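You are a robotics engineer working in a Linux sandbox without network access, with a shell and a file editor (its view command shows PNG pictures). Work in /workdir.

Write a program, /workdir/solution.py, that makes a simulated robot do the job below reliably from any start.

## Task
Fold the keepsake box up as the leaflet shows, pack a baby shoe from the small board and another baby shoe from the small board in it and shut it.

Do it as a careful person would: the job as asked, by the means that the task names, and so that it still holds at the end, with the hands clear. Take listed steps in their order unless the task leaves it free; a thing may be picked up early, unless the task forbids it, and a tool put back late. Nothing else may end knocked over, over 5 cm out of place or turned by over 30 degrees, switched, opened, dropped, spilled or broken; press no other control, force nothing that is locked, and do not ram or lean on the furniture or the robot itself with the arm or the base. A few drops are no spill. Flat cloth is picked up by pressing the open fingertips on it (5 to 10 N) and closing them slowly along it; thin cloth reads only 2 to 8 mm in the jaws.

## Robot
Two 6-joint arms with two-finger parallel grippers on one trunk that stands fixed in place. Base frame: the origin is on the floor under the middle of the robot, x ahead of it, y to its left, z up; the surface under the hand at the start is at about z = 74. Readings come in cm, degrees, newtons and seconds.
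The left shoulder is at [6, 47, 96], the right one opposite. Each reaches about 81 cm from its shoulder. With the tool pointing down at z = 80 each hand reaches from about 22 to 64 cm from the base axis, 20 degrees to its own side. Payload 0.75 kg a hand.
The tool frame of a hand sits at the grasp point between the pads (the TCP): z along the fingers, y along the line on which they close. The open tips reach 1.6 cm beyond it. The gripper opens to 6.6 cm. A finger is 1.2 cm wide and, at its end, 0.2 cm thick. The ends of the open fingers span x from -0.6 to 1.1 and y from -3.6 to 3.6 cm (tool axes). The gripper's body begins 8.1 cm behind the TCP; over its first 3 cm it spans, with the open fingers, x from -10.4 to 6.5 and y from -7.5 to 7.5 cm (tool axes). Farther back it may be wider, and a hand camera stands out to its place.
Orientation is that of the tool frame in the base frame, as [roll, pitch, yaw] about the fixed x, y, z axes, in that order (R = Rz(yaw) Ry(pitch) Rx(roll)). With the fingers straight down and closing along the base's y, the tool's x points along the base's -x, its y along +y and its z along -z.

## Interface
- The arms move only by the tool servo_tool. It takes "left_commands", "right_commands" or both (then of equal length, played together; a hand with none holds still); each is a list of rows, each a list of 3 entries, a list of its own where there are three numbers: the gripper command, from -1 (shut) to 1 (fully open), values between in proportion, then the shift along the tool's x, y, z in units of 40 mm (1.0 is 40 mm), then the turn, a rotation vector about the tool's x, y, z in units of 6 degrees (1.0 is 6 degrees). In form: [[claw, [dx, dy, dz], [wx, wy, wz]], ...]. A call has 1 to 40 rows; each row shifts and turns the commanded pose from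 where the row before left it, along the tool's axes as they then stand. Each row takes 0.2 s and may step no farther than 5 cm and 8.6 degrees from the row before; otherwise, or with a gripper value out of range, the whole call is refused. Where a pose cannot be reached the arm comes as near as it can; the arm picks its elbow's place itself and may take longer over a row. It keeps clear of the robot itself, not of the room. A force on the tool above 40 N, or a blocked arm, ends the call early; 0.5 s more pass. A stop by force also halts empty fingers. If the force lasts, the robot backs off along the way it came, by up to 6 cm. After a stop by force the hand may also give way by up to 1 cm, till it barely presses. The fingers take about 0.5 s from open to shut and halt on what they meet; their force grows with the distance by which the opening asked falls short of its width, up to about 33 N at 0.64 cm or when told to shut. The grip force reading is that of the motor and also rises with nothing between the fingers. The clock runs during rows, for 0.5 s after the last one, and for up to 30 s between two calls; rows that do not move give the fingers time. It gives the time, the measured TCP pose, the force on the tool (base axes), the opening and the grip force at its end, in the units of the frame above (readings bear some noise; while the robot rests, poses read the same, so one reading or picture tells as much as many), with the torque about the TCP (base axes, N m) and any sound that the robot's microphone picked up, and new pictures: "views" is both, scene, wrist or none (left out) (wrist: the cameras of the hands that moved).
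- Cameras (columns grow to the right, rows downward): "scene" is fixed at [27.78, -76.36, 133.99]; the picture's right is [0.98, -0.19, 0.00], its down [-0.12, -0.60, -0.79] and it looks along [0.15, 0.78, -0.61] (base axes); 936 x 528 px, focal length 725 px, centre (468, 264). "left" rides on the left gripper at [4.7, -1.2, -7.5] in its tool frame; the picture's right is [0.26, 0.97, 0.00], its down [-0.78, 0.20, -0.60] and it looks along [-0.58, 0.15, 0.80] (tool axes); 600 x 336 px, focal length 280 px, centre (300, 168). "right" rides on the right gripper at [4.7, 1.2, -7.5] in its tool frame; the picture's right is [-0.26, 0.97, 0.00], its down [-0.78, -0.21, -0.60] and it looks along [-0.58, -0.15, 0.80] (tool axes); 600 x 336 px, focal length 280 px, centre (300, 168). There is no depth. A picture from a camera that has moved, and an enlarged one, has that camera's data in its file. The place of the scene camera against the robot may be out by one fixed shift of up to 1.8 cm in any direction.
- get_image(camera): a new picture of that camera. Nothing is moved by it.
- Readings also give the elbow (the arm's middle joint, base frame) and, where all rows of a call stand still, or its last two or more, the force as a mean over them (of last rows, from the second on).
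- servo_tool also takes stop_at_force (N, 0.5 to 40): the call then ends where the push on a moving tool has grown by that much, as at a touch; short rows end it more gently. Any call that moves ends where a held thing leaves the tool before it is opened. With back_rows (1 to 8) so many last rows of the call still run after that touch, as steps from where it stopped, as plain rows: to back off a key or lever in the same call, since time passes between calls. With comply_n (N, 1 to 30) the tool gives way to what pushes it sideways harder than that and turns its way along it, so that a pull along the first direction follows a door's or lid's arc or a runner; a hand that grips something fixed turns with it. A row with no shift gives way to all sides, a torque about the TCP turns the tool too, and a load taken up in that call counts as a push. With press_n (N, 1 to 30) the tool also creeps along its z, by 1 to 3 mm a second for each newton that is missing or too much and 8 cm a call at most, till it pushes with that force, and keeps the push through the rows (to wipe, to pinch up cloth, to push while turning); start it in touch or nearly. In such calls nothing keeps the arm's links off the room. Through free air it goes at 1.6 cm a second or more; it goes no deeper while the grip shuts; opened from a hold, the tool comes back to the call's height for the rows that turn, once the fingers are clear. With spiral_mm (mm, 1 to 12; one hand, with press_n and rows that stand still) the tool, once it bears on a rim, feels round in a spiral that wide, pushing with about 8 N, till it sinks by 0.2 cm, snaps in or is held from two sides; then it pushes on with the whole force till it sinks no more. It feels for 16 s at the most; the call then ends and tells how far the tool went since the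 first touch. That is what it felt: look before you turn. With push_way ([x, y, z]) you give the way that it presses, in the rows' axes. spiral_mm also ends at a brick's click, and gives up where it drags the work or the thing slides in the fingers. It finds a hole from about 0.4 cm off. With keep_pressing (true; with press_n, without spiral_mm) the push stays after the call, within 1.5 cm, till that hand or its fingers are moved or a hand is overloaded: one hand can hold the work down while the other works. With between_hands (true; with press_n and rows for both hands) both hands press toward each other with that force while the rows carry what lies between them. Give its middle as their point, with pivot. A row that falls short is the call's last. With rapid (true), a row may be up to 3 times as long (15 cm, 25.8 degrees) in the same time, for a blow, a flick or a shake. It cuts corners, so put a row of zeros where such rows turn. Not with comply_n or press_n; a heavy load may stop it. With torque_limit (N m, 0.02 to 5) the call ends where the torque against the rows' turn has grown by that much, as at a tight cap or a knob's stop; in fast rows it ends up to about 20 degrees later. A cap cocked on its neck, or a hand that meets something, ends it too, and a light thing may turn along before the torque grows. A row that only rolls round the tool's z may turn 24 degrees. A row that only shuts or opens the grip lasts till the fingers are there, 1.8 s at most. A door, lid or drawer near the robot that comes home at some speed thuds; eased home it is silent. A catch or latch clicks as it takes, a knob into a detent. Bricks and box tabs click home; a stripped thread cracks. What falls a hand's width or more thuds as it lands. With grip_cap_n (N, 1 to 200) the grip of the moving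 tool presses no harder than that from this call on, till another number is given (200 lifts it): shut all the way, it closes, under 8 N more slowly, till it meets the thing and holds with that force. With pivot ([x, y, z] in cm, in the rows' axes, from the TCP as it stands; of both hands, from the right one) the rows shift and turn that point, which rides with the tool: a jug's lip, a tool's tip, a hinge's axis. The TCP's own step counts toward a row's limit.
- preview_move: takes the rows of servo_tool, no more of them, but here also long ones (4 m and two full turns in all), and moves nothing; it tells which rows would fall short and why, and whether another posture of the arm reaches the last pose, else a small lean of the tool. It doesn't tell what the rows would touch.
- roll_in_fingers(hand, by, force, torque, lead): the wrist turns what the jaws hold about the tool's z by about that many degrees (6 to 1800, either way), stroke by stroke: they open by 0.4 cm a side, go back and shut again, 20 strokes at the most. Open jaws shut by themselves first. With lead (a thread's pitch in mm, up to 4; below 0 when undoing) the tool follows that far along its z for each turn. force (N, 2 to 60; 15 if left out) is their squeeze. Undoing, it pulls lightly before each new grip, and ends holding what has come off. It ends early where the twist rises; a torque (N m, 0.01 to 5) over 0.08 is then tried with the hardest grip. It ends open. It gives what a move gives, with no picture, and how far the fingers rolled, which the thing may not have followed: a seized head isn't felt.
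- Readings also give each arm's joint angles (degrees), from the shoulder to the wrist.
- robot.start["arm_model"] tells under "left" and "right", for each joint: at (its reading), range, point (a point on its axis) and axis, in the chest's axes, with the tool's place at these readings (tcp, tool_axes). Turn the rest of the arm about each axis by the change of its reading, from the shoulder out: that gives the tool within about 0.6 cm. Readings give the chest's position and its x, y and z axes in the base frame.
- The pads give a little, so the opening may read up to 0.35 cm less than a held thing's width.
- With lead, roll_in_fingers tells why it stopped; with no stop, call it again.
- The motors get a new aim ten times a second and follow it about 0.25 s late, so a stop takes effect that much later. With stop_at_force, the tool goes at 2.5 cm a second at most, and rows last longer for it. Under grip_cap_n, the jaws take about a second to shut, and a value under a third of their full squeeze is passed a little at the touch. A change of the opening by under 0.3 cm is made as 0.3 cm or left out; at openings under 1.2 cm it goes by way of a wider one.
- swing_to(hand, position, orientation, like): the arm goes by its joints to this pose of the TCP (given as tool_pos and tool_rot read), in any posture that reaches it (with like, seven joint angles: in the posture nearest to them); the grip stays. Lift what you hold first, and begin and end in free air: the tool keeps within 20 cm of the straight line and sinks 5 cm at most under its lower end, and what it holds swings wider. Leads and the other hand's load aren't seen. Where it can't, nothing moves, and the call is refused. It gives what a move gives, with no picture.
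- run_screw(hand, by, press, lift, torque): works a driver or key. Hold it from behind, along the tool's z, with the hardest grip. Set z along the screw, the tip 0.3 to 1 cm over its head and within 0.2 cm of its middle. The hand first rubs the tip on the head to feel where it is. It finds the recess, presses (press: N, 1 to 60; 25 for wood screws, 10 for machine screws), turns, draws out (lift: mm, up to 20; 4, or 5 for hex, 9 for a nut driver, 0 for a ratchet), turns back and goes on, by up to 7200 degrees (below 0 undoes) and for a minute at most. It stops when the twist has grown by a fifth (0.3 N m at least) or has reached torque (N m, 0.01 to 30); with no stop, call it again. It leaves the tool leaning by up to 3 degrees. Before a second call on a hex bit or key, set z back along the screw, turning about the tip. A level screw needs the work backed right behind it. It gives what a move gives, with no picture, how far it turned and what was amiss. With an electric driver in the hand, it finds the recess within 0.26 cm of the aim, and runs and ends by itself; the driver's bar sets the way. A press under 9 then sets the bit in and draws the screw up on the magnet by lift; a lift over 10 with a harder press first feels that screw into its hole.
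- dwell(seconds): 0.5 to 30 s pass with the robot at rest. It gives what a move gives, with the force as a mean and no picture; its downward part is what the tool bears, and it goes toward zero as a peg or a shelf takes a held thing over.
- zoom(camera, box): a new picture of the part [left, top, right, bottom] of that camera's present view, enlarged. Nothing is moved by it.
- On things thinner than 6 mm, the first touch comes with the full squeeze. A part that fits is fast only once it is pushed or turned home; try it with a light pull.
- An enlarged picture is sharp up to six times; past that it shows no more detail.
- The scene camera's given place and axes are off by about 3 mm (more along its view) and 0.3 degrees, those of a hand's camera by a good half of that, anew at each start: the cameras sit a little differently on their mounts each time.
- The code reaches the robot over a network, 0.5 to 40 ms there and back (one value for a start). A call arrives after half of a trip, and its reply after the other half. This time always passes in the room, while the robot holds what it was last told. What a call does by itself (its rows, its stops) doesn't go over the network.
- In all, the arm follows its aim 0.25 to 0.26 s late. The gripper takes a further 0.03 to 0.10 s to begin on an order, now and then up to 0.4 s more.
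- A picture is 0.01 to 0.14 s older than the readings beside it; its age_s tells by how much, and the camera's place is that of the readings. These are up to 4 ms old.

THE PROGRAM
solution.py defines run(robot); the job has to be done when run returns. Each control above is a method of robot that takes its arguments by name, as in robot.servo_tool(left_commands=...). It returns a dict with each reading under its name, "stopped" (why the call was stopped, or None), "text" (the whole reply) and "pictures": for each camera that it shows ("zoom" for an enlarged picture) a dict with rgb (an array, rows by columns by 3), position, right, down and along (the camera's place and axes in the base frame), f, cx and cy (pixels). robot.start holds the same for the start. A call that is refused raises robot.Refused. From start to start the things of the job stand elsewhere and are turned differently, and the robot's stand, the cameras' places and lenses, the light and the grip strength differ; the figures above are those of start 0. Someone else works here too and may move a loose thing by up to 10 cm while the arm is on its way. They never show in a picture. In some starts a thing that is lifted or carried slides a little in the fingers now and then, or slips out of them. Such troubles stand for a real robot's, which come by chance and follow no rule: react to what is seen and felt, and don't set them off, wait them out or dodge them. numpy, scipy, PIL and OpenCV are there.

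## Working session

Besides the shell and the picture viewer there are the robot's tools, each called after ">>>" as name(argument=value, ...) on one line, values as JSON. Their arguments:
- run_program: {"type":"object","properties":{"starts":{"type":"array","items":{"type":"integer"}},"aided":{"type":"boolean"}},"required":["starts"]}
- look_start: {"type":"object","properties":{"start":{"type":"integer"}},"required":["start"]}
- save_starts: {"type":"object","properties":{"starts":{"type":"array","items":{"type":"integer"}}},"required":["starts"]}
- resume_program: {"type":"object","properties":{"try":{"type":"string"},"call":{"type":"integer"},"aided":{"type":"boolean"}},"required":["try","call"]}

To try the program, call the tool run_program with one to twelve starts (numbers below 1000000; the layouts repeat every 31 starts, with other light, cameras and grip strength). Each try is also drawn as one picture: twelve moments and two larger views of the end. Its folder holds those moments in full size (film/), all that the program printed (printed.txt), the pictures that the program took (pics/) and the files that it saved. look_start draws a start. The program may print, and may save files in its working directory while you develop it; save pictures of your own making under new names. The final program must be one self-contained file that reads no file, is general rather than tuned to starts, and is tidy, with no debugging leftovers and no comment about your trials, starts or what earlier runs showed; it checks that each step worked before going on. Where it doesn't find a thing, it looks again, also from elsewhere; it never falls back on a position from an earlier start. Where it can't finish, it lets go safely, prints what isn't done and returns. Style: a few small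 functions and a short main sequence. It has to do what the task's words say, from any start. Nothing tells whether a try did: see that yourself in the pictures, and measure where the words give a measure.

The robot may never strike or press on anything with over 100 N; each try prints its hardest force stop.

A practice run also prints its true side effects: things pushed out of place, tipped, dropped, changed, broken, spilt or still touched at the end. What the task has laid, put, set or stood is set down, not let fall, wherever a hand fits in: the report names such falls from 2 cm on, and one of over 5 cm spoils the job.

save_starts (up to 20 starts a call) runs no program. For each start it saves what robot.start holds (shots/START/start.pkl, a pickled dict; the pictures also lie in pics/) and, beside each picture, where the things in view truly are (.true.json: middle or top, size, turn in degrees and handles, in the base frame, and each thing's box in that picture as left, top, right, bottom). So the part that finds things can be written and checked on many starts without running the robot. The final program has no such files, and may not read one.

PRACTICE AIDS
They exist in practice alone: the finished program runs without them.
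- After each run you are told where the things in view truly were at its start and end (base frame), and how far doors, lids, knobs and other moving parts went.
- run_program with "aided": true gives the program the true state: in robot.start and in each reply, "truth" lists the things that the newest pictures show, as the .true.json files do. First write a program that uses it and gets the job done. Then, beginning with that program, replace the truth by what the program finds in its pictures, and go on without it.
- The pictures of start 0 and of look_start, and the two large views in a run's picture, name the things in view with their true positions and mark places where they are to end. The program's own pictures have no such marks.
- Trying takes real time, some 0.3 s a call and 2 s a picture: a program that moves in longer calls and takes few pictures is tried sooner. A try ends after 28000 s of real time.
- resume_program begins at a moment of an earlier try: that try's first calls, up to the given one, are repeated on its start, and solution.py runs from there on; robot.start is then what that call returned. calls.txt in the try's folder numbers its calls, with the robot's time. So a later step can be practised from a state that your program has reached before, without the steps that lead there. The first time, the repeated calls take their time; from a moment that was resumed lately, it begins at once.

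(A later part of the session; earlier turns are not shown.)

```bash
cd /workdir; cat src/steps.py
```

```text
# ---------------------------------------------------------------- basic moves

def between(stages):
    """The moves that lead through a table of stages, whose last column counts them."""
    return [row[:-1] for a, b in zip(stages, stages[1:]) for row in np.linspace(a, b, b[-1] + 1)[1:]]


def hover(arm, G, width, height=8):
    """Queue a move to a place above the pose G."""
    return arm.swing(pose(height * UP) @ G, width)


def approach(rig, box, arm, target, width, height=8):
    """Hover over the pose that target() gives, and give that pose as it is after a last look."""
    hover(arm, target(), width, height).go()
    if all(each.free for each in rig.arms):
        confirm(rig, box)
    return target()


def withdraw(arm, height=8):
    """Queue a move off the work, straight up."""
    arm.shift(apply(arm.pose(), TIP) - apply(arm.goal(), TIP), load=0)
    arm.free, arm.lead = True, np.zeros(3)
    return arm.shift(height * UP, step=1.5)


def stand_back(rig, box, *names):
    """Take both hands off the work and look at it, if need be from several places."""
    for aside in (0, 5 * UP + 4 * X, 5 * UP - 4 * X):
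        for arm in rig.arms:
            if not arm.free:
                withdraw(arm)
            park(arm, box, aside)
        rig.go()
        with suppress(Failure):
            return look(rig, box, *names)
        search(box, hand_views(rig), [box.place + [x, y, 0] for x in (-10, 0, 10) for y in (-10, 0, 10)])
    raise Failure('the box was not found again')


def press(arm, G, force):
    """Queue a gentle landing at the pose G that ends with the given push."""
    arm.free = False
    arm.to(pose(1.5 * UP) @ G, step=2).to(pose(.1 * UP) @ G, step=.5)
    return arm.stay(load=-force * UP, rows=3)


def touching(arm, p):
    """Pose of the shut fingertips at p, leaning toward the shoulder as far as the reach demands."""
    home = (arm.chain.points[1] - p) * [1, 1, 0]
    return tool(p, leaning(home, np.interp(np.linalg.norm(home), [46, 54, 64], [0, 20, 31]), home))


def hold(rig, box, arm, spot, lean=None, force=13):
    """Press the shut fingertips on a spot of the flat card; with a lean, they leave room for the other hand."""
    def target():
        B = box.frame()
        p, side = apply(B, [*spot, CARD]), arm.sign * B[:3, 1]
        return touching(arm, p) if lean is None else tool(p, leaning(side, lean, -side))
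    press(arm, approach(rig, box, arm, target, 0), force).go()


def at_front(box, p, lean, offset=0):
    """Pose of the left hand that reaches the point p from the front of the box."""
    outward = box.frame()[:3, 1]
    return tool(p, leaning(outward, lean, -outward), offset)


def hold_wall(rig, box, lean, force):
    """Press the left hand's fingertips on top of the doubled front wall."""
    G = approach(rig, box, rig.left, lambda: at_front(box, apply(box.frame(), [0, 7.4, 6]), lean), 0)
    press(rig.left, G, force).go()


def drag(rig, box, place):
    """Slide the flat box to a place under the fingertips of both hands."""
    halfway = placed(*(box.place + place) / 2)
    for arm, v in zip(rig.arms, (11, -19)):
        hold(rig, box, arm, (np.clip(36 - apply(halfway, v * Y)[0], -4, 4), v), force=11)
    spots = [apply(np.linalg.inv(box.frame()) @ arm.pose(), TIP)[:2] for arm in rig.arms]
    start, change = box.place, place - box.place
    count = int(max(np.linalg.norm(change[:2]) / 3, abs(change[2]) / 8)) + 1
    for share in np.arange(1, count + 5) / count:
        box.place = start + min(share, 1) * change
        goals = [apply(box.frame(), [*spot, CARD + .1]) for spot in spots]
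        for arm, p in zip(rig.arms, goals):
            arm.to(touching(arm, p + arm.lead), rows=4)
        rig.go()
        misses = [(p - apply(arm.pose(), TIP)) * [1, 1, 0] for arm, p in zip(rig.arms, goals)]
        note('drag', *misses, *[np.array(a.reading('ft_force')) for a in rig.arms], truth(rig.last).get('place'))
        if share >= 1 and np.abs(misses).max() < .3:
            break
        for arm, miss in zip(rig.arms, misses):
            arm.lead = np.clip(arm.lead + .8 * miss, -1.5, 1.5)


def carry(rig, box, place):
    """Take a side wall in the right hand's jaws and slide the box to a place."""
    arm, ACT = rig.right, ['near wall', 'far wall', 'near back ear', 'near front ear']
    grip = tool([-8.15 if box.angles['near wall'] > 70 else 8.15, 0, 3.5], leaning(-Y, 20, Y))
    G = approach(rig, box, arm, lambda: box.frame() @ grip, 3.5, 6)
    arm.to(G, step=1.5).go()
    arm.free = False
    arm.to(G, width=0, rows=6)
    box.place = place
    arm.to(box.frame() @ grip, step=2, turn=3).stay(rows=2).go()
    arm.stay(width=3.5, rows=4).go()


def move_box(rig, box, place):
    """Bring the box to the place (x, y, yaw) at which the next step is within reach."""
    for count in range(5):
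        if np.all(np.abs(box.place - place) < np.array([.8, 1.2, 3.5]) * (1 + count / 4)):
            return
        (carry if box.angles['far wall'] > 70 else drag)(rig, box, np.array(place, float))
        stand_back(rig, box)
    raise Failure('the box does not slide into place')


def insist(rig, box, action, done, what):
    """Repeat an action until the pictures show that it has worked."""
    for count in range(5):
        try:
            action(count)
        except Failure as trouble:
            note('TROUBLE', trouble)
            for arm in rig.arms:
                arm.reset()
        if done():
            return
    raise Failure(what)


# ---------------------------------------------------------------- folding

# Stages of raising a panel: its angle; tilt, roll and yaw of the hand; push toward the crease; how far
# the fingertip is in from the edge and along it; and the number of moves.
WALK_UNDER = [(0, 4, 0, 11, 8, 0, 0, 0), (.6, 4, 0, 11, 8, 0, 0, 1), (1.15, 4, 24, 11, 8, 0, 0, 5),
              (1.15, 10, 24, -9, 8, 0, 0, 2), (1.15, 10, 4, -9, 8, 0, 0, 4), (1.15, 10, 4, 11, 8, 0, 0, 2),
              (1.15, 14, 24, 11, 8, 0, 0, 4), (2.6, 14, 24, 0, 8, 0, 0, 2)]
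LIFT = [(21, 17, 18, 0, 6, 0, 0, 4), (35, 17, 18, 0, 5, 0, 0, 2)]
SWING_UP = LIFT + [(55, 15, 20, 0, 2, .4, 0, 2), (90, 3, 24, 0, 0, 1, 1.2, 3)]
FLAP_UP = LIFT + [(55, 19, 14, 0, 2, .4, 0, 2), (95, 22, 8, 0, 0, 1, 0, 3)]
CURL_UP = [(15, 22, 16, 0, 5, 0, 0, 3), (40, 38, 12, 0, 2, .5, 0, 4), (100, 25, 8, 0, 0, 1, -4, 7), (178, 25, 0, 0, 0, 1, -4.5, 8)]
NARROWING = {'flap': ([50, 110], [OPEN, 3]), 'inner': ([110, 165], [OPEN, 4])}     # angles, and the opening at each
FRONT = ('front', 'top', 'inner')
LOCKED = {'front': 90, 'top': 81, 'inner': 99, 'far wall': 90, 'near wall': 90, 'far front ear': 90, 'near front ear': 90}


def springback(angle):
    """The angle at which a crease comes to rest after it was bent to the given one."""
    return max(0, .66 * angle - 10)


def curled(angle):
    """How a bend of the inner wall's edge is shared among the three creases of the front."""
    front = np.interp(angle, [0, 40, 100, 116, 150, 180], [0, 25, 85, 91, 91, 84])
    inner = np.interp(angle, [0, 40, 100, 116], [0, 7, 7, 12])
    return dict(front=front, top=angle - front - inner, inner=inner)


def raise_panel(box, arm, name, lean, along, stages):
    """Walk one fingertip under the edge of a panel that lies on the table, and swing the panel up.

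    The corners of the fingertip lift the cut edge in turn by friction, while the hand rolls toward `lean`
    and back, until the finger is under the card.
    """
    point, out, span = crease(name)
    edge = point + span * out + along * lean - CARD / 2 * UP
    B = box.frame()[:3, :3]
    upright = frame(-UP, -lean)
    outer = upright.T @ out / 2
    shares = curled if name == 'inner' else lambda angle: {name: angle}
    per_cm = 1 / (1 + .63 * (name == 'inner')) * 5.5 / span
    drop = gone = 0
    before = dict(box.angles)

    def opening():
        return np.interp(sum(box.angles[panel] for panel in shares(0)), *NARROWING.get(name, ([0], [OPEN])))

    def tip(T):
        return apply(T, TIP + opening() * outer) - abs(T[2, 0]) / 2 * UP

    def hand(angle, tilt, roll, yaw, inset, aside=0):
        box.angles.update(shares(angle))
        p = apply(box.frame(name), edge - inset * out + aside * lean) + (drop + max(0, angle - 90) / 400) * UP
        R = B @ rot(yaw * np.cross(lean, out)) @ rot(tilt * np.cross(UP, out)) @ rot(roll * np.cross(UP, lean)) @ upright
        return pose(p - tip(pose(0, R)), R)

    start = sum(before[panel] for panel in shares(0))
    walk = [(angle * per_cm, *rest) for angle, *rest in WALK_UNDER]
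    moves = between(walk + stages)
    if start < 4:
        G = hand(0, 4, 0, 11, -1)
        press(hover(arm, G, OPEN), G, 1.5).go(); log('down', arm, box, [name])
        drop = tip(arm.pose())[2] - TABLE
        arm.to(hand(0, 4, 0, 11, 0), load=-2 * B @ out - 2 * UP, step=.3).stay(load=-8 * B @ out - 2 * UP, rows=3)
        arm.stay(load=-8 * B @ out - 8 * UP, rows=4).go(); log('push', arm, box, list(shares(0)))
    else:
        moves = [[*move[:4], 0, max(move[5], .8), move[6]] for move in moves if move[0] > max(2, start - 20)]
        G = hand(*moves[0][:4], -1.5, moves[0][6])
        hover(arm, G, opening()).to(G, step=1.5).go()
    for angle, tilt, roll, yaw, push, inset, aside in moves:
        G = hand(angle, tilt, roll, yaw, inset + gone * min(1, push / 4), aside)
        R = box.frame(name)[:3, :3]
        load = R @ (np.interp(angle, [0, 40, 135, 150], [0, 4, 4, 4 if name == 'inner' else 13]) * UP - push * out)
        axes = [R[:, 2], R @ out] if angle > 90 and name != 'inner' else [R[:, 2]]
        arm.follow(G, axes, load=load, width=opening(), step=.8, turn=3, rows=2).go()
        ahead = (push > 3) * (tip(G) - tip(arm.pose())) @ R @ out * (not FAKE)
        gone += .6 * ahead
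        if ahead > .65 or gone > 1.5:
            log(f'LOST {angle:.1f} {tilt:.0f} {roll:.0f} {yaw:.0f} ahead{ahead:.2f} g{gone:.2f}', arm, box, list(shares(0)))
            box.angles.update(before)
            raise Failure(f'the finger slipped off the {name}')
        if VERB and angle<25: t=tip(arm.pose())-tip(G); print(f"{angle:.1f} t{tilt:.0f} r{roll:.0f} y{yaw:.0f} | a={truth(arm.rig.last).get(name,-9):.1f} z={tip(arm.pose())[2]-TABLE:.2f} dz={t[2]:.2f} dr={t@B@out:.2f} da={t@B@lean:.2f} g={gone:.2f} lead={arm.lead[2]:.2f} rot{rotvec(arm.pose()[:3,:3]@G[:3,:3].T)} F{np.array(arm.reading('ft_force'))}")
        if np.isclose(angle, walk[-1][0]) and name != 'inner':
            log(f'walked g{gone:.2f}', arm, box, [name])
            box.place[:2] -= (gone - .2) * (B @ out)[:2]
            gone = .2
    for _ in range(4 * (name != 'inner')):
        arm.follow(G, axes, rows=8).go()
    log(f'peak{angle:.0f} lead{arm.lead@R[:,2]:.2f} miss{(tip(arm.pose())-tip(G))@R[:,2]:.2f}', arm, box, list(shares(0)))
    peaks = shares(angle)
    for angle in np.linspace(angle, springback(angle) - 10 - 30 * (name == 'inner'), 7)[1:]:
        arm.to(hand(angle, tilt, roll, 0, np.clip(angle / 60 - .7, 0, 1), aside), load=0, width=opening(), step=1.2)
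    withdraw(arm).go()
    box.angles.update({panel: springback(peak) for panel, peak in peaks.items()})


def fold_wall(rig, box, side):
    left, right = rig.arms
    name = f'{side} wall'
    arm, other, place, spot = (right, left, [35, -9, 0], (0, 1.5)) if side == 'far' else (left, right, [40.5, -8.2, -12], (1, -2))

    def action(count):
        move_box(rig, box, place)
        hold(rig, box, other, spot, 30)
        confirm(rig, box)
        peak = 153 + 6 * (box.angles[name] > 60)
        raise_panel(box, arm, name, arm.sign * Y, 2, SWING_UP + [(peak, 6, 26, 0, 0, 1, 2, 7)])
        box.angles.update({ear: -18 for ear in EARS if ear.startswith(side)})

    def done():
        stand_back(rig, box, name)
        return box.angles[name] > 83

    insist(rig, box, action, done, f'the {name} is not up')


def turn_ear(box, arm, side, end, peak):
    """Take an ear in the jaws from above and turn it in about its crease."""
    s, e = (1 if side == 'far' else -1), (1 if end == 'front' else -1)
    name, wall = f'{side} {end} ear', f'{side} wall'
    start = max(0, box.angles[name])
    grip = tool([s * 11.3, e * 12.1, CARD / 2], frame(-s * X, s * e * Y))
    astride = box.frame(name, start) @ pose(-.9 * UP) @ grip
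    hover(arm, astride, OPEN, 6).to(astride, step=1.5).go(); log('around', arm, box, [name, wall])
    arm.free = False
    arm.to(box.frame(name, start) @ grip, width=0, rows=8).stay(rows=2).go(); log('clamp', arm, box, [name, wall])
    box.angles[wall] = 90 if wall in box.locked else 92.5
    for angle in np.linspace(start, peak, 20)[1:]:
        arm.to(box.frame(name, angle) @ grip, turn=8)
    arm.go(); arm.rig.wait(7); log(f'peak{peak:.0f}', arm, box, [name, wall])
    for angle in np.linspace(peak, springback(peak), 10)[1:]:
        arm.to(box.frame(name, angle) @ grip, turn=8)
    arm.stay(width=4, rows=3).go(); log('open', arm, box, [name, wall])
    box.angles.update({name: springback(peak), wall: 90})
    withdraw(arm, 6).go()


def fold_ear(rig, box, side, end):
    left, right = rig.arms
    name = f'{side} {end} ear'
    arm, other, spot = {'near back ear': (right, left, (0, 12)), 'near front ear': (left, right, (0, -12)),
                        'far front ear': (right, left, (-5, 18)), 'far back ear': (right, left, (-2, 12))}[name]

    def action(count):
        move_box(rig, box, [38, -4.5, 0] if side == 'near' else [33, -16.3, 0])
        if 'front' in box.locked:
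            hold_wall(rig, box, 30, 12)
        else:
            hold(rig, box, other, spot, 20)
        confirm(rig, box)
        turn_ear(box, arm, side, end, 154)

    def done():
        stand_back(rig, box, name)
        return box.angles[name] > 76

    insist(rig, box, action, done, f'the {name} is not folded in')


ALL=['front', 'top', 'inner','far wall','near wall','far front ear','near front ear','far back ear','near back ear','tilt']


def roll_over(rig, box):
    """Turn the top of the front wall in over the ears and pinch it until its tabs click into the floor."""
    arm, B = rig.left, box.frame()
    outward = B[:3, 1]

    def jaws(front, top, inner, spot, backed, clear=0):
        box.angles.update(front=front, top=top, inner=inner)
        inside = apply(box.frame('inner'), [-4, spot, -clear])
        behind = apply(box.frame('front'), [-4, 8 + min(4, inside[2] - TABLE - np.interp(inner, [10, 60], [1, 0])), -.15])
        outside = backed * behind + (1 - backed) * (inside + 5.4 * outward - 3.6 * UP)
        across = unit(outside - inside)
        R = rot(-np.interp(front + top + inner, [150, 230], [0, 10]) * across) @ frame(np.cross(across, B[:3, 0]), -B[:3, 0])
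        return dict(G=tool((outside + inside) / 2, R), width=np.linalg.norm(outside - inside))

    found = [box.angles[name] for name in FRONT]
    first = jaws(*found, 18.6, 0, 1.5)
    hover(arm, first['G'], first['width'], 5).to(**first, step=1.5).go(); log('over', arm, box, ALL)
    stages = [  # angles of the three creases, spot on the inner wall, share of the outer finger, push inward and down, moves
        (*found, 18.6, 0, 0, 0, 0), (70, 60, 5, 18.6, 0, 2, 1, 2), (80, 75, 8, 18.6, 0, 3, 2, 2), (82, 85, 10, 18.6, 1, 3, 4, 2),
        (90, 88, 10, 18.6, 1, 4, 5, 2), (90, 95, 40, 18.8, 1, 2, 5, 3), (90, 97, 60, 19.2, 1, 0, 6, 3)]
    for *where, inward, down in between(stages):
        arm.follow(**jaws(*where), load=-inward * outward - down * UP, step=.7, turn=3).go()
        log(f'roll{np.array(where)} lead{arm.lead}', arm, box, ALL)
    G = tool(apply(B, [-4, 7.8, 1.1]), arm.goal()[:3, :3])
    for twist in (0, 0, 4, -4, 0):
        arm.to(G @ pose(0, rot(twist * UP)), width=0, load=6 * outward + 3 * UP, rows=6).go(); log('pinch', arm, box, ALL)
        if arm.reading('grip_width') < 1.15 and not twist:
            break
    arm.stay(load=0, rows=3).go(grip_cap_n=7); log('light', arm, box, ALL)
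    for down in (6, 10, 14, 18):
        if rig.clicks > 1 or apply(arm.pose(), TIP)[2] < TABLE + .5:
            break
        arm.stay(load=-down * UP, rows=4).go(); log('down', arm, box, ALL)
    arm.stay(width=4, load=0, rows=3).go(grip_cap_n=200); log('open', arm, box, ALL)
    box.angles.update(LOCKED if rig.clicks or FAKE else dict(front=60, top=70, inner=30))
    withdraw(arm, 7).go()


def fold_front(rig, box):
    left, right = rig.arms

    def steady():
        hold(rig, box, right, (2.4, -1.8), 20); log('hold', right, box, ALL)
        confirm(rig, box); log('hold', right, box, ALL)

    def curl(count):
        move_box(rig, box, [35, -8.5, 0])
        steady()
        raise_panel(box, left, 'inner', X, 1, CURL_UP); log('hold', right, box, ALL)

    def is_curled():
        stand_back(rig, box, 'front', 'top')
        return box.angles['front'] > 30 or FAKE

    def latch(count):
        steady()
        roll_over(rig, box); log('hold', right, box, ALL)

    def is_latched():
        stand_back(rig, box, *FRONT)
        return box.angles['front'] > 79

    def seat(count):
        hold_wall(rig, box, 30, 12 + 3 * count); log('seat', left, box, ALL)

    def has_clicked():
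        stand_back(rig, box)
        return rig.clicks or FAKE

    rig.clicks = 0
    insist(rig, box, curl, is_curled, 'the front wall is not up')
    insist(rig, box, latch, is_latched, 'the front wall is not rolled over')
    box.angles.update(LOCKED)
    box.locked.update(LOCKED)
    if rig.clicks < 2:
        insist(rig, box, seat, has_clicked, 'the tabs of the front wall have not clicked')


def fold_lid_edge(rig, box, name):
    left, right = rig.arms
    wing = SWING_UP + [(160, 6, 26, 0, 0, 1, 1.5, 7)]
    place, lean, stages, least = {'far wing': ([33, 7, 0], -Y, wing, 86), 'near wing': ([32.5, 5.4, 21], -Y, wing, 86),
                                  'flap': ([32, 6.5, 8], X, FLAP_UP, 42)}[name]

    def action(count):
        move_box(rig, box, place)
        hold(rig, box, left, (0, -18), 33, force=16)
        confirm(rig, box)
        raise_panel(box, right, name, lean, -.5, stages)

    def done():
        stand_back(rig, box, name)
        return box.angles[name] > least

    insist(rig, box, action, done, f'the {name} is not up')
    if name != 'flap':
        box.angles[name] = min(box.angles[name], 97)
        box.locked.add(name)


def fold_tray(rig, box):
    for side in ('far', 'near'):
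        fold_wall(rig, box, side)
    note('STAGE sides')
    for side, end in (('near', 'back'), ('near', 'front'), ('far', 'front'), ('far', 'back')):
        fold_ear(rig, box, side, end)
    note('STAGE ears')
    fold_front(rig, box)
    note('STAGE front')


def mend_back_ears(rig, box):
    """Fold a back ear in again if it has opened so far that it would jam the back wall."""
    stand_back(rig, box, 'far back ear', 'near back ear')
    for side in ('far', 'near'):
        if box.angles[f'{side} back ear'] < 84:
            fold_ear(rig, box, side, 'back')
```

```bash
cd /workdir; cat src/shoes.py src/lid.py src/main.py src/devhead.py src/devmain.py src/e3.py
```

```text
# ---------------------------------------------------------------- the shoes

SLOTS = (-3.6, 2.)      # where the shoes lie across the box
SHOE_MIDDLE = TABLE + 2.3
SHOE_LENGTH = 11.1


def nearest_shoe(view, outline):
    """Middle and long axis of the shoe at the camera's end of an outline, into which a second shoe may merge."""
    for _ in range(3):
        hull = cv2.moments(cv2.convexHull(outline[:, :2].astype(np.float32)))
        R = rot(np.degrees(np.arctan2(2 * hull['mu11'], hull['mu20'] - hull['mu02']) / 2) * UP)
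        if R[:, 0] @ (outline.mean(0) - view.camera[:3, 3]) < 0:
            R = R @ rot(180 * UP)
        outline = outline[outline @ R[:, 0] < np.min(outline @ R[:, 0]) + SHOE_LENGTH]
    low, high = np.min(outline @ R, 0), np.max(outline @ R, 0)
    middle = R @ (low + high) / 2
    beyond = middle - ((high - low)[0] / 2 + .5) * R[:, 0]
    whole = sample(np.ones(view.pink.shape), view.pixels(beyond[None]))[0]
    return middle if whole else (middle + beyond) / 2, R[:, 0]


def shoes_in(view, box, filled):
    """Middle and long axis of each shoe in a picture, apart from those in the filled slots."""
    x, y = np.meshgrid(np.arange(15, 70, .2), np.arange(-20, 55, .2), indexing='ij')
    points = np.stack([x, y, np.full(x.shape, SHOE_MIDDLE)], -1)
    u, v, _ = np.moveaxis(apply(np.linalg.inv(box.frame()), points), -1, 0)
    pink = (sample(view.pink, view.pixels(points)) > .5) & ((points - view.camera[:3, 3]) @ view.camera[:3, 2] > 2)
    for slot in filled:
        pink &= (np.abs(u) > 7.5) | (np.abs(v - slot) > 3.1)
    pink = cv2.morphologyEx(pink.astype(np.uint8), cv2.MORPH_CLOSE, np.ones((5, 5), np.uint8))
    outlines = cv2.findContours(pink, cv2.RETR_EXTERNAL, cv2.CHAIN_APPROX_NONE)[0]
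    return [nearest_shoe(view, points[outline[:, 0, 1], outline[:, 0, 0]])
            for outline in outlines if cv2.contourArea(cv2.convexHull(outline)) * .2 ** 2 > 10]


def shoe_grip(arm, middle, axis):
    """The pose that grips a shoe across its middle, leaning along it as far as the reach demands."""
    home = (arm.chain.points[1] - middle) * [1, 1, 0]
    side = axis * np.sign(axis @ (unit(home) - X))
    lean = np.interp(np.linalg.norm(home), [50, 62], [0, 25]) * (side @ unit(home))
    return tool(middle - .5 * UP, leaning(side, lean, side)), side


def overlook(rig, box, G, height, filled):
    """The shoes that the left hand sees from above and a little behind the pose G."""
    rig.left.swing(G @ pose([3 + height / 3, 0, -height]), OPEN).go()
    rig.wait(.5)
    view = View(rig.picture('left'), rig.left)
    shoes = shoes_in(view, box, filled)
    keep(f'shoe{rig.robot.n:04d}', [view], got=(box.place, dict(box.angles)), truth=dict(rig.robot.known), shoes=rig.robot.shoes)
    note('shoes', *[f"{m[:2]} {np.degrees(np.arctan(a[1] / a[0])):.0f} |" for m, a in shoes], 'true', rig.robot.shoes)
    return shoes


def find_shoe(rig, box, filled, shoes):
    """Look round for a shoe that is not packed yet, unless some are in sight, and follow it till the hand is over it."""
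    arm = rig.left
    for x, y, side in ((36, 26, -X), (47, 30, -X), (38, 34, Y), (34, 14, -X), (30, 40, -X), (44, 14, Y), (36, 26, -X)):
        shoes = shoes or overlook(rig, box, tool([x, y, TABLE], frame(-UP, side)), 20, filled)
        for height in (14, 7, 7, 7, 7):
            if not shoes:
                break
            middle, axis = min(shoes, key=lambda shoe: np.linalg.norm(shoe[0] - apply(arm.pose(), TIP)))
            shoes = overlook(rig, box, shoe_grip(arm, middle, axis)[0], height, filled)
            for shoe in shoes:
                if height < 10 and np.linalg.norm(shoe[0] - middle) < 1.5:
                    return shoe
    raise Failure('no shoe was found')


def put_shoe(rig, box, middle, axis, slot):
    """Take a shoe across its middle and set it down in a slot of the box."""
    arm = rig.left
    G, side = shoe_grip(arm, middle, axis)
    in_hand = np.linalg.inv(pose(middle, np.column_stack([-side, np.cross(side, UP), UP]))) @ G

    def held():
        return 2.5 < arm.reading('grip_width') < 5.8

    def carried(G, **how):
        if not arm.to(G, **how).go() or not held():
            raise Failure('the shoe is not in the jaws')
        log('carried', arm, box, ['x']); note(apply(arm.pose(), TIP) - apply(G, TIP), rig.robot.shoes)

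    def target(height):
        return box.frame() @ pose([0, slot, SHOE_MIDDLE - TABLE + height]) @ in_hand

    arm.to(pose(3.5 * UP) @ G).go()
    arm.to(G, step=1).go(); log('around', arm, box, ['x']); note(apply(arm.pose(), TIP) - apply(G, TIP))
    arm.to(G, width=0, rows=8).go(grip_cap_n=14); log('grip', arm, box, ['x']); note(apply(arm.pose(), TIP) - apply(G, TIP), arm.reading('grasp_force'))
    try:
        carried(pose(7.5 * UP) @ G, step=1.5)
        carried(target(7.4))
        look(rig, box)
        carried(target(7.1))
        carried(target(1.1), step=1.2)
        carried(target(-.2), step=.4)
    except Failure:
        arm.reset()
        if held():
            arm.shift((G[2, 3] + 8 - arm.goal()[2, 3]) * UP).to(pose(8 * UP) @ G).to(G, step=1).go()
        raise
    finally:
        arm.stay(width=max(arm.reading('grip_width'), 3) + 1.3, rows=2).stay(rows=3).go(grip_cap_n=200); log('open', arm, box, ['x'])
        withdraw(arm, 7).go()


def pack_shoe(rig, box, slot, filled):
    stray = []

    def action(count):
        put_shoe(rig, box, *find_shoe(rig, box, filled, stray), slot)

    def done():
        stand_back(rig, box)
        B = box.frame()
        stray[:] = overlook(rig, box, tool(apply(B, [0, slot, 2]), frame(-UP, -B[:3, 0])), 14, filled)
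        return any(np.all(np.abs(apply(np.linalg.inv(B), shoe[0])[:2] - [0, slot]) < [2, 1.4])
                   and abs(shoe[1] @ B[:3, 0]) > .9 for shoe in stray)

    insist(rig, box, action, done, 'a shoe is not packed')


# ---------------------------------------------------------------- the lid

LID = ['back', 'lid', 'flap', 'far wing', 'near wing', 'far wall', 'near wall', 'far back ear', 'near back ear', 'tilt']


def swung(box, angle):
    """Share a whole turn of the lid between its two creases."""
    back = min(max(.55 * angle, angle - 14), 90)
    box.angles.update(back=back, lid=angle - back)


def lift_lid(rig, box):
    """Lift the lid by its flap, so that it stays clear of the table."""
    arm, grip = rig.right, tool([0, -31, CARD / 2], frame(Y, -X)); ACT = ['flap', 'top', 'inner', 'front']
    G = box.frame('flap') @ grip
    arm.swing(G @ pose(-6 * UP), 4).to(G, step=1.5).go()
    arm.free = False
    arm.to(G, width=0, rows=6).go(); log('clamp', arm, box, LID)
    for angles in (np.linspace(0, 75, 14)[1:], np.linspace(70, 35, 6)):
        for angle in angles:
            swung(box, angle)
            arm.to(box.frame('flap') @ grip)
        arm.stay(rows=5).go(); log('lift', arm, box, LID)
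    arm.stay(width=5, rows=3).go()
    arm.free = True
    park(arm.shift(-6 * arm.goal()[:3, 2]), box).go()
    box.angles.update(back=22, lid=0)
    look(rig, box, 'back')
    if box.angles['back'] < 12:
        raise Failure('the lid was not lifted')


def push_lid_over(rig, box):
    """Push the lid up and over with the right hand, which ends with one finger on it and one against the back wall."""
    left, right = rig.arms
    B = box.frame(); ACT = ['lid', 'back', 'top', 'inner', 'front']

    def behind(p, lean, width):
        return dict(G=tool(p, B[:3, :3] @ leaning(-Y, lean, -X), width / 2 * Y), width=width)

    def on_lid(angle, clear=0):
        swung(box, angle)
        p = apply(box.frame('lid'), [0, np.interp(angle, [30, 65, 132], [-27.5, -27, -20.7]), -.1 - clear])
        return behind(p, np.interp(angle, [30, 80, 132], [40, 30, 34]), np.interp(angle, [70, 115], [0, OPEN]))

    start = box.angles['back'] + box.angles['lid']
    start = min(start, 12 + start / 2)
    G = on_lid(start, 1)['G']
    hover(right, pose(-4 * B[:3, 1]) @ G, 0, 9).shift(-9 * UP).to(G).go(); log('behind', right, box, LID)
    right.free = False
    for angle in np.linspace(start, 132, 24)[1:]:
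        right.to(**on_lid(angle), step=1.5)
    right.stay(load=-2 * UP, rows=2).go(); log('push', right, box, LID)
    park(withdraw(left, 1.5).shift(7 * B[:3, 1] + 3 * UP), box).go(); log('left off', right, box, LID)
    p = apply(B, [0, -3.3, 8.75])
    right.to(**behind(p, 34, OPEN), step=.5).to(**behind(p, 44, 6.25), rows=4).go(); log('lowered', right, box, LID)
    box.angles['lid'] = 60
    look(rig, box, 'lid')


def tuck_flap(box, left, right, extra):
    """Bend the flap in with the left hand while the right one lowers the lid."""
    start, G = box.angles['lid'], right.goal(); ACT = ['flap', 'lid', 'back', 'top', 'inner', 'front']

    def on_flap(lid, flap, at, clear=0):
        box.angles.update(back=90, lid=max(lid, start), flap=flap + extra)
        return at_front(box, apply(box.frame('flap'), [0, -28.97 - at, -clear]), 35, X / 2)

    left.swing(on_flap(0, 45, 2.7, 5), 0).to(on_flap(0, 45, 2.7, 2), step=1.5).go(); log('front', left, box, LID)
    stages = [  # angles of the lid and the flap, distance of the finger from their crease, push, moves
        (59, 45, 2.7, 0, 0), (59, 85, 2.6, 2, 3), (62, 107, 2.7, 3, 3), (73, 107, 2.8, 3, 3), (79, 102, 1.8, 3, 2)]
    for lid, flap, at, push in between(stages):
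        left.follow(on_flap(lid, flap, at), load=push * box.frame('flap')[:3, 2], step=.7, rows=3)
        before, after = 4.4 / np.tan(np.radians([start, box.angles['lid']]))
        right.to(pose((after - before) * UP) @ G, rows=3).go()
        log(f'tuck{lid:.0f},{flap:.0f} lead{left.lead}', left, box, LID)
    left.shift(3 * box.frame()[:3, 1] + UP, load=0, step=1).go()
    withdraw(left, 3)


def flap_is_in(rig, box):
    """Look down on the front wall, over which a flap that has missed the box would jut out."""
    B = box.frame()
    rig.left.to(at_front(box, apply(B, [0, 10, 16]), 25), width=OPEN).go(); log('left off', rig.right, box, LID)
    rig.wait(.5)
    if FAKE==1: return True
    view = View(rig.picture('left'), rig.left)
    spots = view.pixels(apply(B, [[u, 9.3, 6] for u in np.linspace(-5, 5, 21)]))
    keep(f'flap{rig.robot.n:04d}', [view], got=(box.place, dict(box.angles)), truth=dict(rig.robot.known)); note('flap out', sample(view.card, spots).mean(), sample(view.wood, spots).mean())
    return sample(view.card, spots).sum() <= sample(view.wood, spots).sum()


def press_lid(rig, box):
    left, right = rig.arms; ACT = ['flap', 'lid', 'back', 'top', 'inner', 'front']
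    G = at_front(box, apply(box.frame(), [0, 5.5, 5.95]), 35)
    left.to(pose(4 * UP) @ G, width=0)
    for _ in range(3):
        left.follow(G, [UP], load=-2 * UP, step=.5, rows=4).go(); log('press', left, box, LID)
    park(withdraw(right), box).go(); log('press', left, box, LID)
    box.angles.update(back=88, lid=92, flap=88)
    stand_back(rig, box)
    rig.wait(5)
    look(rig, box, 'back', 'lid'); log('shut', None, box, LID)


def shut_lid(rig, box):
    left, right = rig.arms

    def bring_over(count):
        stand_back(rig, box, *['back', 'lid'] * (count > 0))
        if box.angles['back'] < 12:
            move_box(rig, box, [35, -5, 0])
        hold_wall(rig, box, 45, 8)
        confirm(rig, box); log('hold', left, box, LID)
        if box.angles['back'] < 12:
            lift_lid(rig, box)
        push_lid_over(rig, box)

    def tuck(count):
        if count:
            park(left, box)
            right.to(astride, step=.5).go(); log('raised', right, box, LID)
            box.angles['flap'] = 58
            look(rig, box, 'lid')
        if 45 < box.angles['lid'] < 72:
            tuck_flap(box, left, right, 3 * count)

    insist(rig, box, bring_over, lambda: 45 < box.angles['lid'] < 72, 'the lid is not over the box')
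    astride = right.goal()
    insist(rig, box, tuck, lambda: flap_is_in(rig, box), 'the flap is not tucked in')
    press_lid(rig, box)
    if box.angles['back'] + box.angles['lid'] < 172:
        raise Failure('the lid does not stay shut')


# ---------------------------------------------------------------- the job

def let_go(rig):
    """Open the jaws and lift both hands clear of the work."""
    for arm in rig.arms:
        with suppress(Failure, rig.robot.Refused):
            arm.reset()
            arm.stay(width=max(arm.width, 3), rows=3).go()
            withdraw(arm, max(0, TABLE + 21 - arm.pose()[2, 3])).go()


def run(robot):
    rig, box = setup(robot)
    try:
        stand_back(rig, box)
        fold_tray(rig, box)
        for name in ('far wing', 'near wing', 'flap'):
            fold_lid_edge(rig, box, name)
        note('STAGE edges')
        mend_back_ears(rig, box)
        for count, slot in enumerate(SLOTS):
            pack_shoe(rig, box, slot, SLOTS[:count])
        note('STAGE shoes')
        shut_lid(rig, box)
        note('STAGE shut')
    except Failure as trouble:
        let_go(rig)
        note('Not done:', trouble)
import pickle, os, sys
VERB=FAKE=0
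np.set_printoptions(precision=1, suppress=True, linewidth=200)
NAMES={'right side':'near wall','left side':'far wall','right front ear':'near front ear','left front ear':'far front ear','right back ear':'near back ear','left back ear':'far back ear','front wall':'front','wall top':'top','inner wall':'inner','back wall':'back','lid':'lid','right lid wing':'near wing','left lid wing':'far wing','lid flap':'flap'}
OFF0 = {'left': [1.27,0.15,-0.12,-2.45,-1.14,-0.21], 'right': [-0.8,-0.15,-0.03,1.72,0.93,-2.71]}
def truth(r):
    o={}
    for t in r.get('truth') or []:
        if 'now' in t: o[NAMES[t['name'][13:]]]=t['now']
        if t['name']=='keepsake box': o['place']=[*t['centre'][:2],(t['yaw']+360)%360-180]; o['tilt']=t['tilt']
    return o
def short(o): return ' '.join(f"{''.join(w[0] for w in k.split()) if ' ' in k else k}{'g' if 'wing' in k else ''}={v:.0f}" for k,v in o.items() if k!='place' and abs(v)>.9)+f" {o.get('place')}"
RIG=[]; EDGES=[]
def log(tag,arm=None,box=None,only=None):
    r=RIG[0].last; s=''; t=truth(r)
    if only: t={k:v for k,v in t.items() if k in only or k in('place','tilt')}
    if arm: s=f"{apply(np.linalg.inv(box.frame())@arm.pose(),TIP)} F{np.array(arm.reading('ft_force'))} w{arm.reading('grip_width')}"
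    print(f"#{RIG[0].robot.n}",tag,s,short(t))
def snap(name,P=None,half=22,cam='scene'):
    rig=RIG[0]
    if (getattr(rig.robot.r,'fake',0)==1): return
    if cam!='scene': c=rig.robot.get_image(camera=cam)['pictures'][cam]
    else:
        c=rig.start['pictures'].get('scene') or dict(position=np.array([27.78,-76.36,133.99]),right=np.array([.98,-.19,0]),down=np.array([-.12,-.6,-.79]),along=np.array([.15,.78,-.61]),f=725,cx=468,cy=264); D=np.array(P)-c['position']; d=D@c['along']; x,y=D@c['right']/d*c['f']+c['cx'],D@c['down']/d*c['f']+c['cy']; w=half*c['f']/d
        c=rig.robot.zoom(camera='scene',box=[int(v) for v in (max(0,x-w),max(0,y-w*.56),min(936,x+w),min(528,y+w*.56))])['pictures']['zoom']
    cv2.imwrite(name+'.png',c['rgb'][...,::-1])
class Counted:
    def __init__(s,r): s.r=r; s.n=0; s.start=r.start; s.Refused=r.Refused; s.known={}; s.shoes=[]
    def __getattr__(s,k):
        def f(**a):
            s.n+=1; o=getattr(s.r,k)(**a); s.known.update(truth(o)); s.shoes=[(*t['centre'],(t['yaw']+180)%180-90,t['tilt']) for t in o.get('truth') or [] if t['name']=='baby shoe'] or s.shoes
            if o.get('stopped'): print('STOP',s.n,o['stopped'][:150])
            elif k=='servo_tool' and 'short' in o['text']: print('SHORT',s.n,[l for l in o['text'].split('\n') if 'short' in l][0][:200])
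            for l in o.get('text','').split('\n'):
                if any(w in l.lower() for w in ('click','sound','heard','thud','microph')): print('SOUND',s.n,l[:200])
            return o
        return f
import builtins
def print(*a, **k):
    if FAKE: return builtins.print(*a, **k)
    with open('log.txt','a') as f: builtins.print(*a, file=f)
def note(*a): print(f'#{RIG[0].robot.n}',*[round(x,2) if isinstance(x,float) else x for x in a])
_View=View
class View(_View):
    def __init__(s,picture,arm=None):
        _View.__init__(s,picture,arm)
        s.raw=dict(picture,rgb=cv2.imencode('.jpg',picture['rgb'],[1,97])[1])
def keep(name,views,**k):
    pickle.dump(dict(k,views=[(v.raw,getattr(v,'arm',None) and v.arm.side,getattr(v,'joints',None)) for v in views],cal={a.side:(a.offsets,a.mount) for a in RIG[0].arms},start={k:v for k,v in RIG[0].start.items() if k!='pictures'}),open(name+'.pkl','wb'))
_hv=hand_views
def hand_views(rig): return [] if FAKE==1 else _hv(rig)
_look=look
def look(rig,box,*names):
    if FAKE==1: return
    pred=(box.place.copy(),dict(box.angles)); err=None
    try: _look(rig,box,*names)
    except Failure as e: err=e
    views,edges=EDGES; t=rig.robot.known
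    keep(f'look{rig.robot.n:04d}',views,pred=pred,truth=dict(t),names=names,got=(box.place.copy(),dict(box.angles)))
    note('look',sys._getframe(1+(sys._getframe(1).f_code.co_name=='confirm')).f_code.co_name,[sum(len(e[1]) for e in E) for E in edges],box.place,'moved',box.place-pred[0],'err',box.place-t.get('place',box.place),*[f"{n}:{pred[1][n]:.0f}>{box.angles[n]:.0f}({t.get(n,-1):.0f})" for n in names],*[f"!{n}:{a:.0f}({t[n]:.0f})" for n,a in box.angles.items() if n in t and n not in names and abs(a-t[n])>6])
    if FAKE: box.place=pred[0]; box.angles.update(pred[1])
    if err: raise err
_find=find_box
def find_box(rig):
    box=spot_box(View(rig.start['pictures']['scene'])) if FAKE else _find(rig)
    RIG.append(box); return box
def setup(robot,angles=None,place=None):
    """Fresh start, or a resume with the calibration and state that the earlier try saved."""
    global FAKE
    robot=Counted(robot); resumed='scene' not in robot.start.get('pictures',{}) or robot.start['t']>0
    if resumed:
        D=pickle.load(open(open('/workdir/tmp/resume.txt').read().strip(),'rb'))
        robot.start=dict(D['start'],**robot.start); robot.n=int(open('/workdir/tmp/resume.txt').read().strip()[-8:-4])
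    rig=Rig(robot); RIG[:]=[rig]
    if resumed:
        for a in rig.arms: a.offsets,a.mount=D['cal'][a.side]
        box=Box(D['got'][0]); box.angles.update(D['got'][1]); RIG.append(box); robot.known.update(D['truth'])
    else:
        box=find_box(rig)
        if FAKE and angles: box.angles.update(angles); box.place=np.array(place,float)
    return rig,box
def run(robot):
    rig, box = setup(robot)
    left, right = rig.arms
    stand_back(rig, box)
    for lean, z, width, y in ((20, 3.5, 3.5, 7), (20, 3.5, 3.5, -5), (20, 4.1, 3.5, 7), (10, 3.5, 3.5, 7), (20, 3.5, 6.6, 7)):
        out = []
        for x in (25, 24, 23, 22, 21):
            G = tool([x, y, TABLE + z], leaning(-Y, lean, Y)); A = right.chain.forward(right.joints())
            G = right.chain.forward(right.chain.solve(G)[0] - right.offsets)
            rows = []
            for B in (pose(10 * UP + 8 * X) @ G, pose(8 * X) @ G, G):
                D = np.linalg.inv(A) @ B; A = B
                rows.append([2 * width / OPEN - 1, (D[:3, 3] / 4).tolist(), (rotvec(D[:3, :3]) / 6).tolist()])
            out.append(f"{x}:{rig.robot.preview_move(right_commands=rows)['text'][:130]}")
        note(lean, z, width, y, *out)
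    for cap in (14, 22, 200, 14, 22, 200):
        middle, axis = find_shoe(rig, box, (), [])
        G, side = shoe_grip(left, middle, axis)
        def rel(tag):
            tip = apply(left.pose(), TIP); s = min(rig.robot.shoes, key=lambda s: np.linalg.norm(tip[:2] - s[:2]))
            note(cap, tag, (s[:3] - tip) @ G[:3, :3], s[2:], left.reading('grip_width'), left.reading('grasp_force'))
        left.to(pose(3.5 * UP) @ G).to(G, step=1).go()
        left.to(G, width=0, rows=8).go(grip_cap_n=cap); rel('grip')
        ok = left.to(pose(7.5 * UP) @ G, step=1.5).go(); rel('up')
        ok = ok and left.to(pose(7.5 * UP - 20 * Y) @ G).to(pose(7.5 * UP) @ G).go(); rel('side')
        ok = ok and left.to(G, step=1).go(); rel('down')
        left.stay(width=OPEN, rows=4).go(grip_cap_n=200)
        withdraw(left).go()
```

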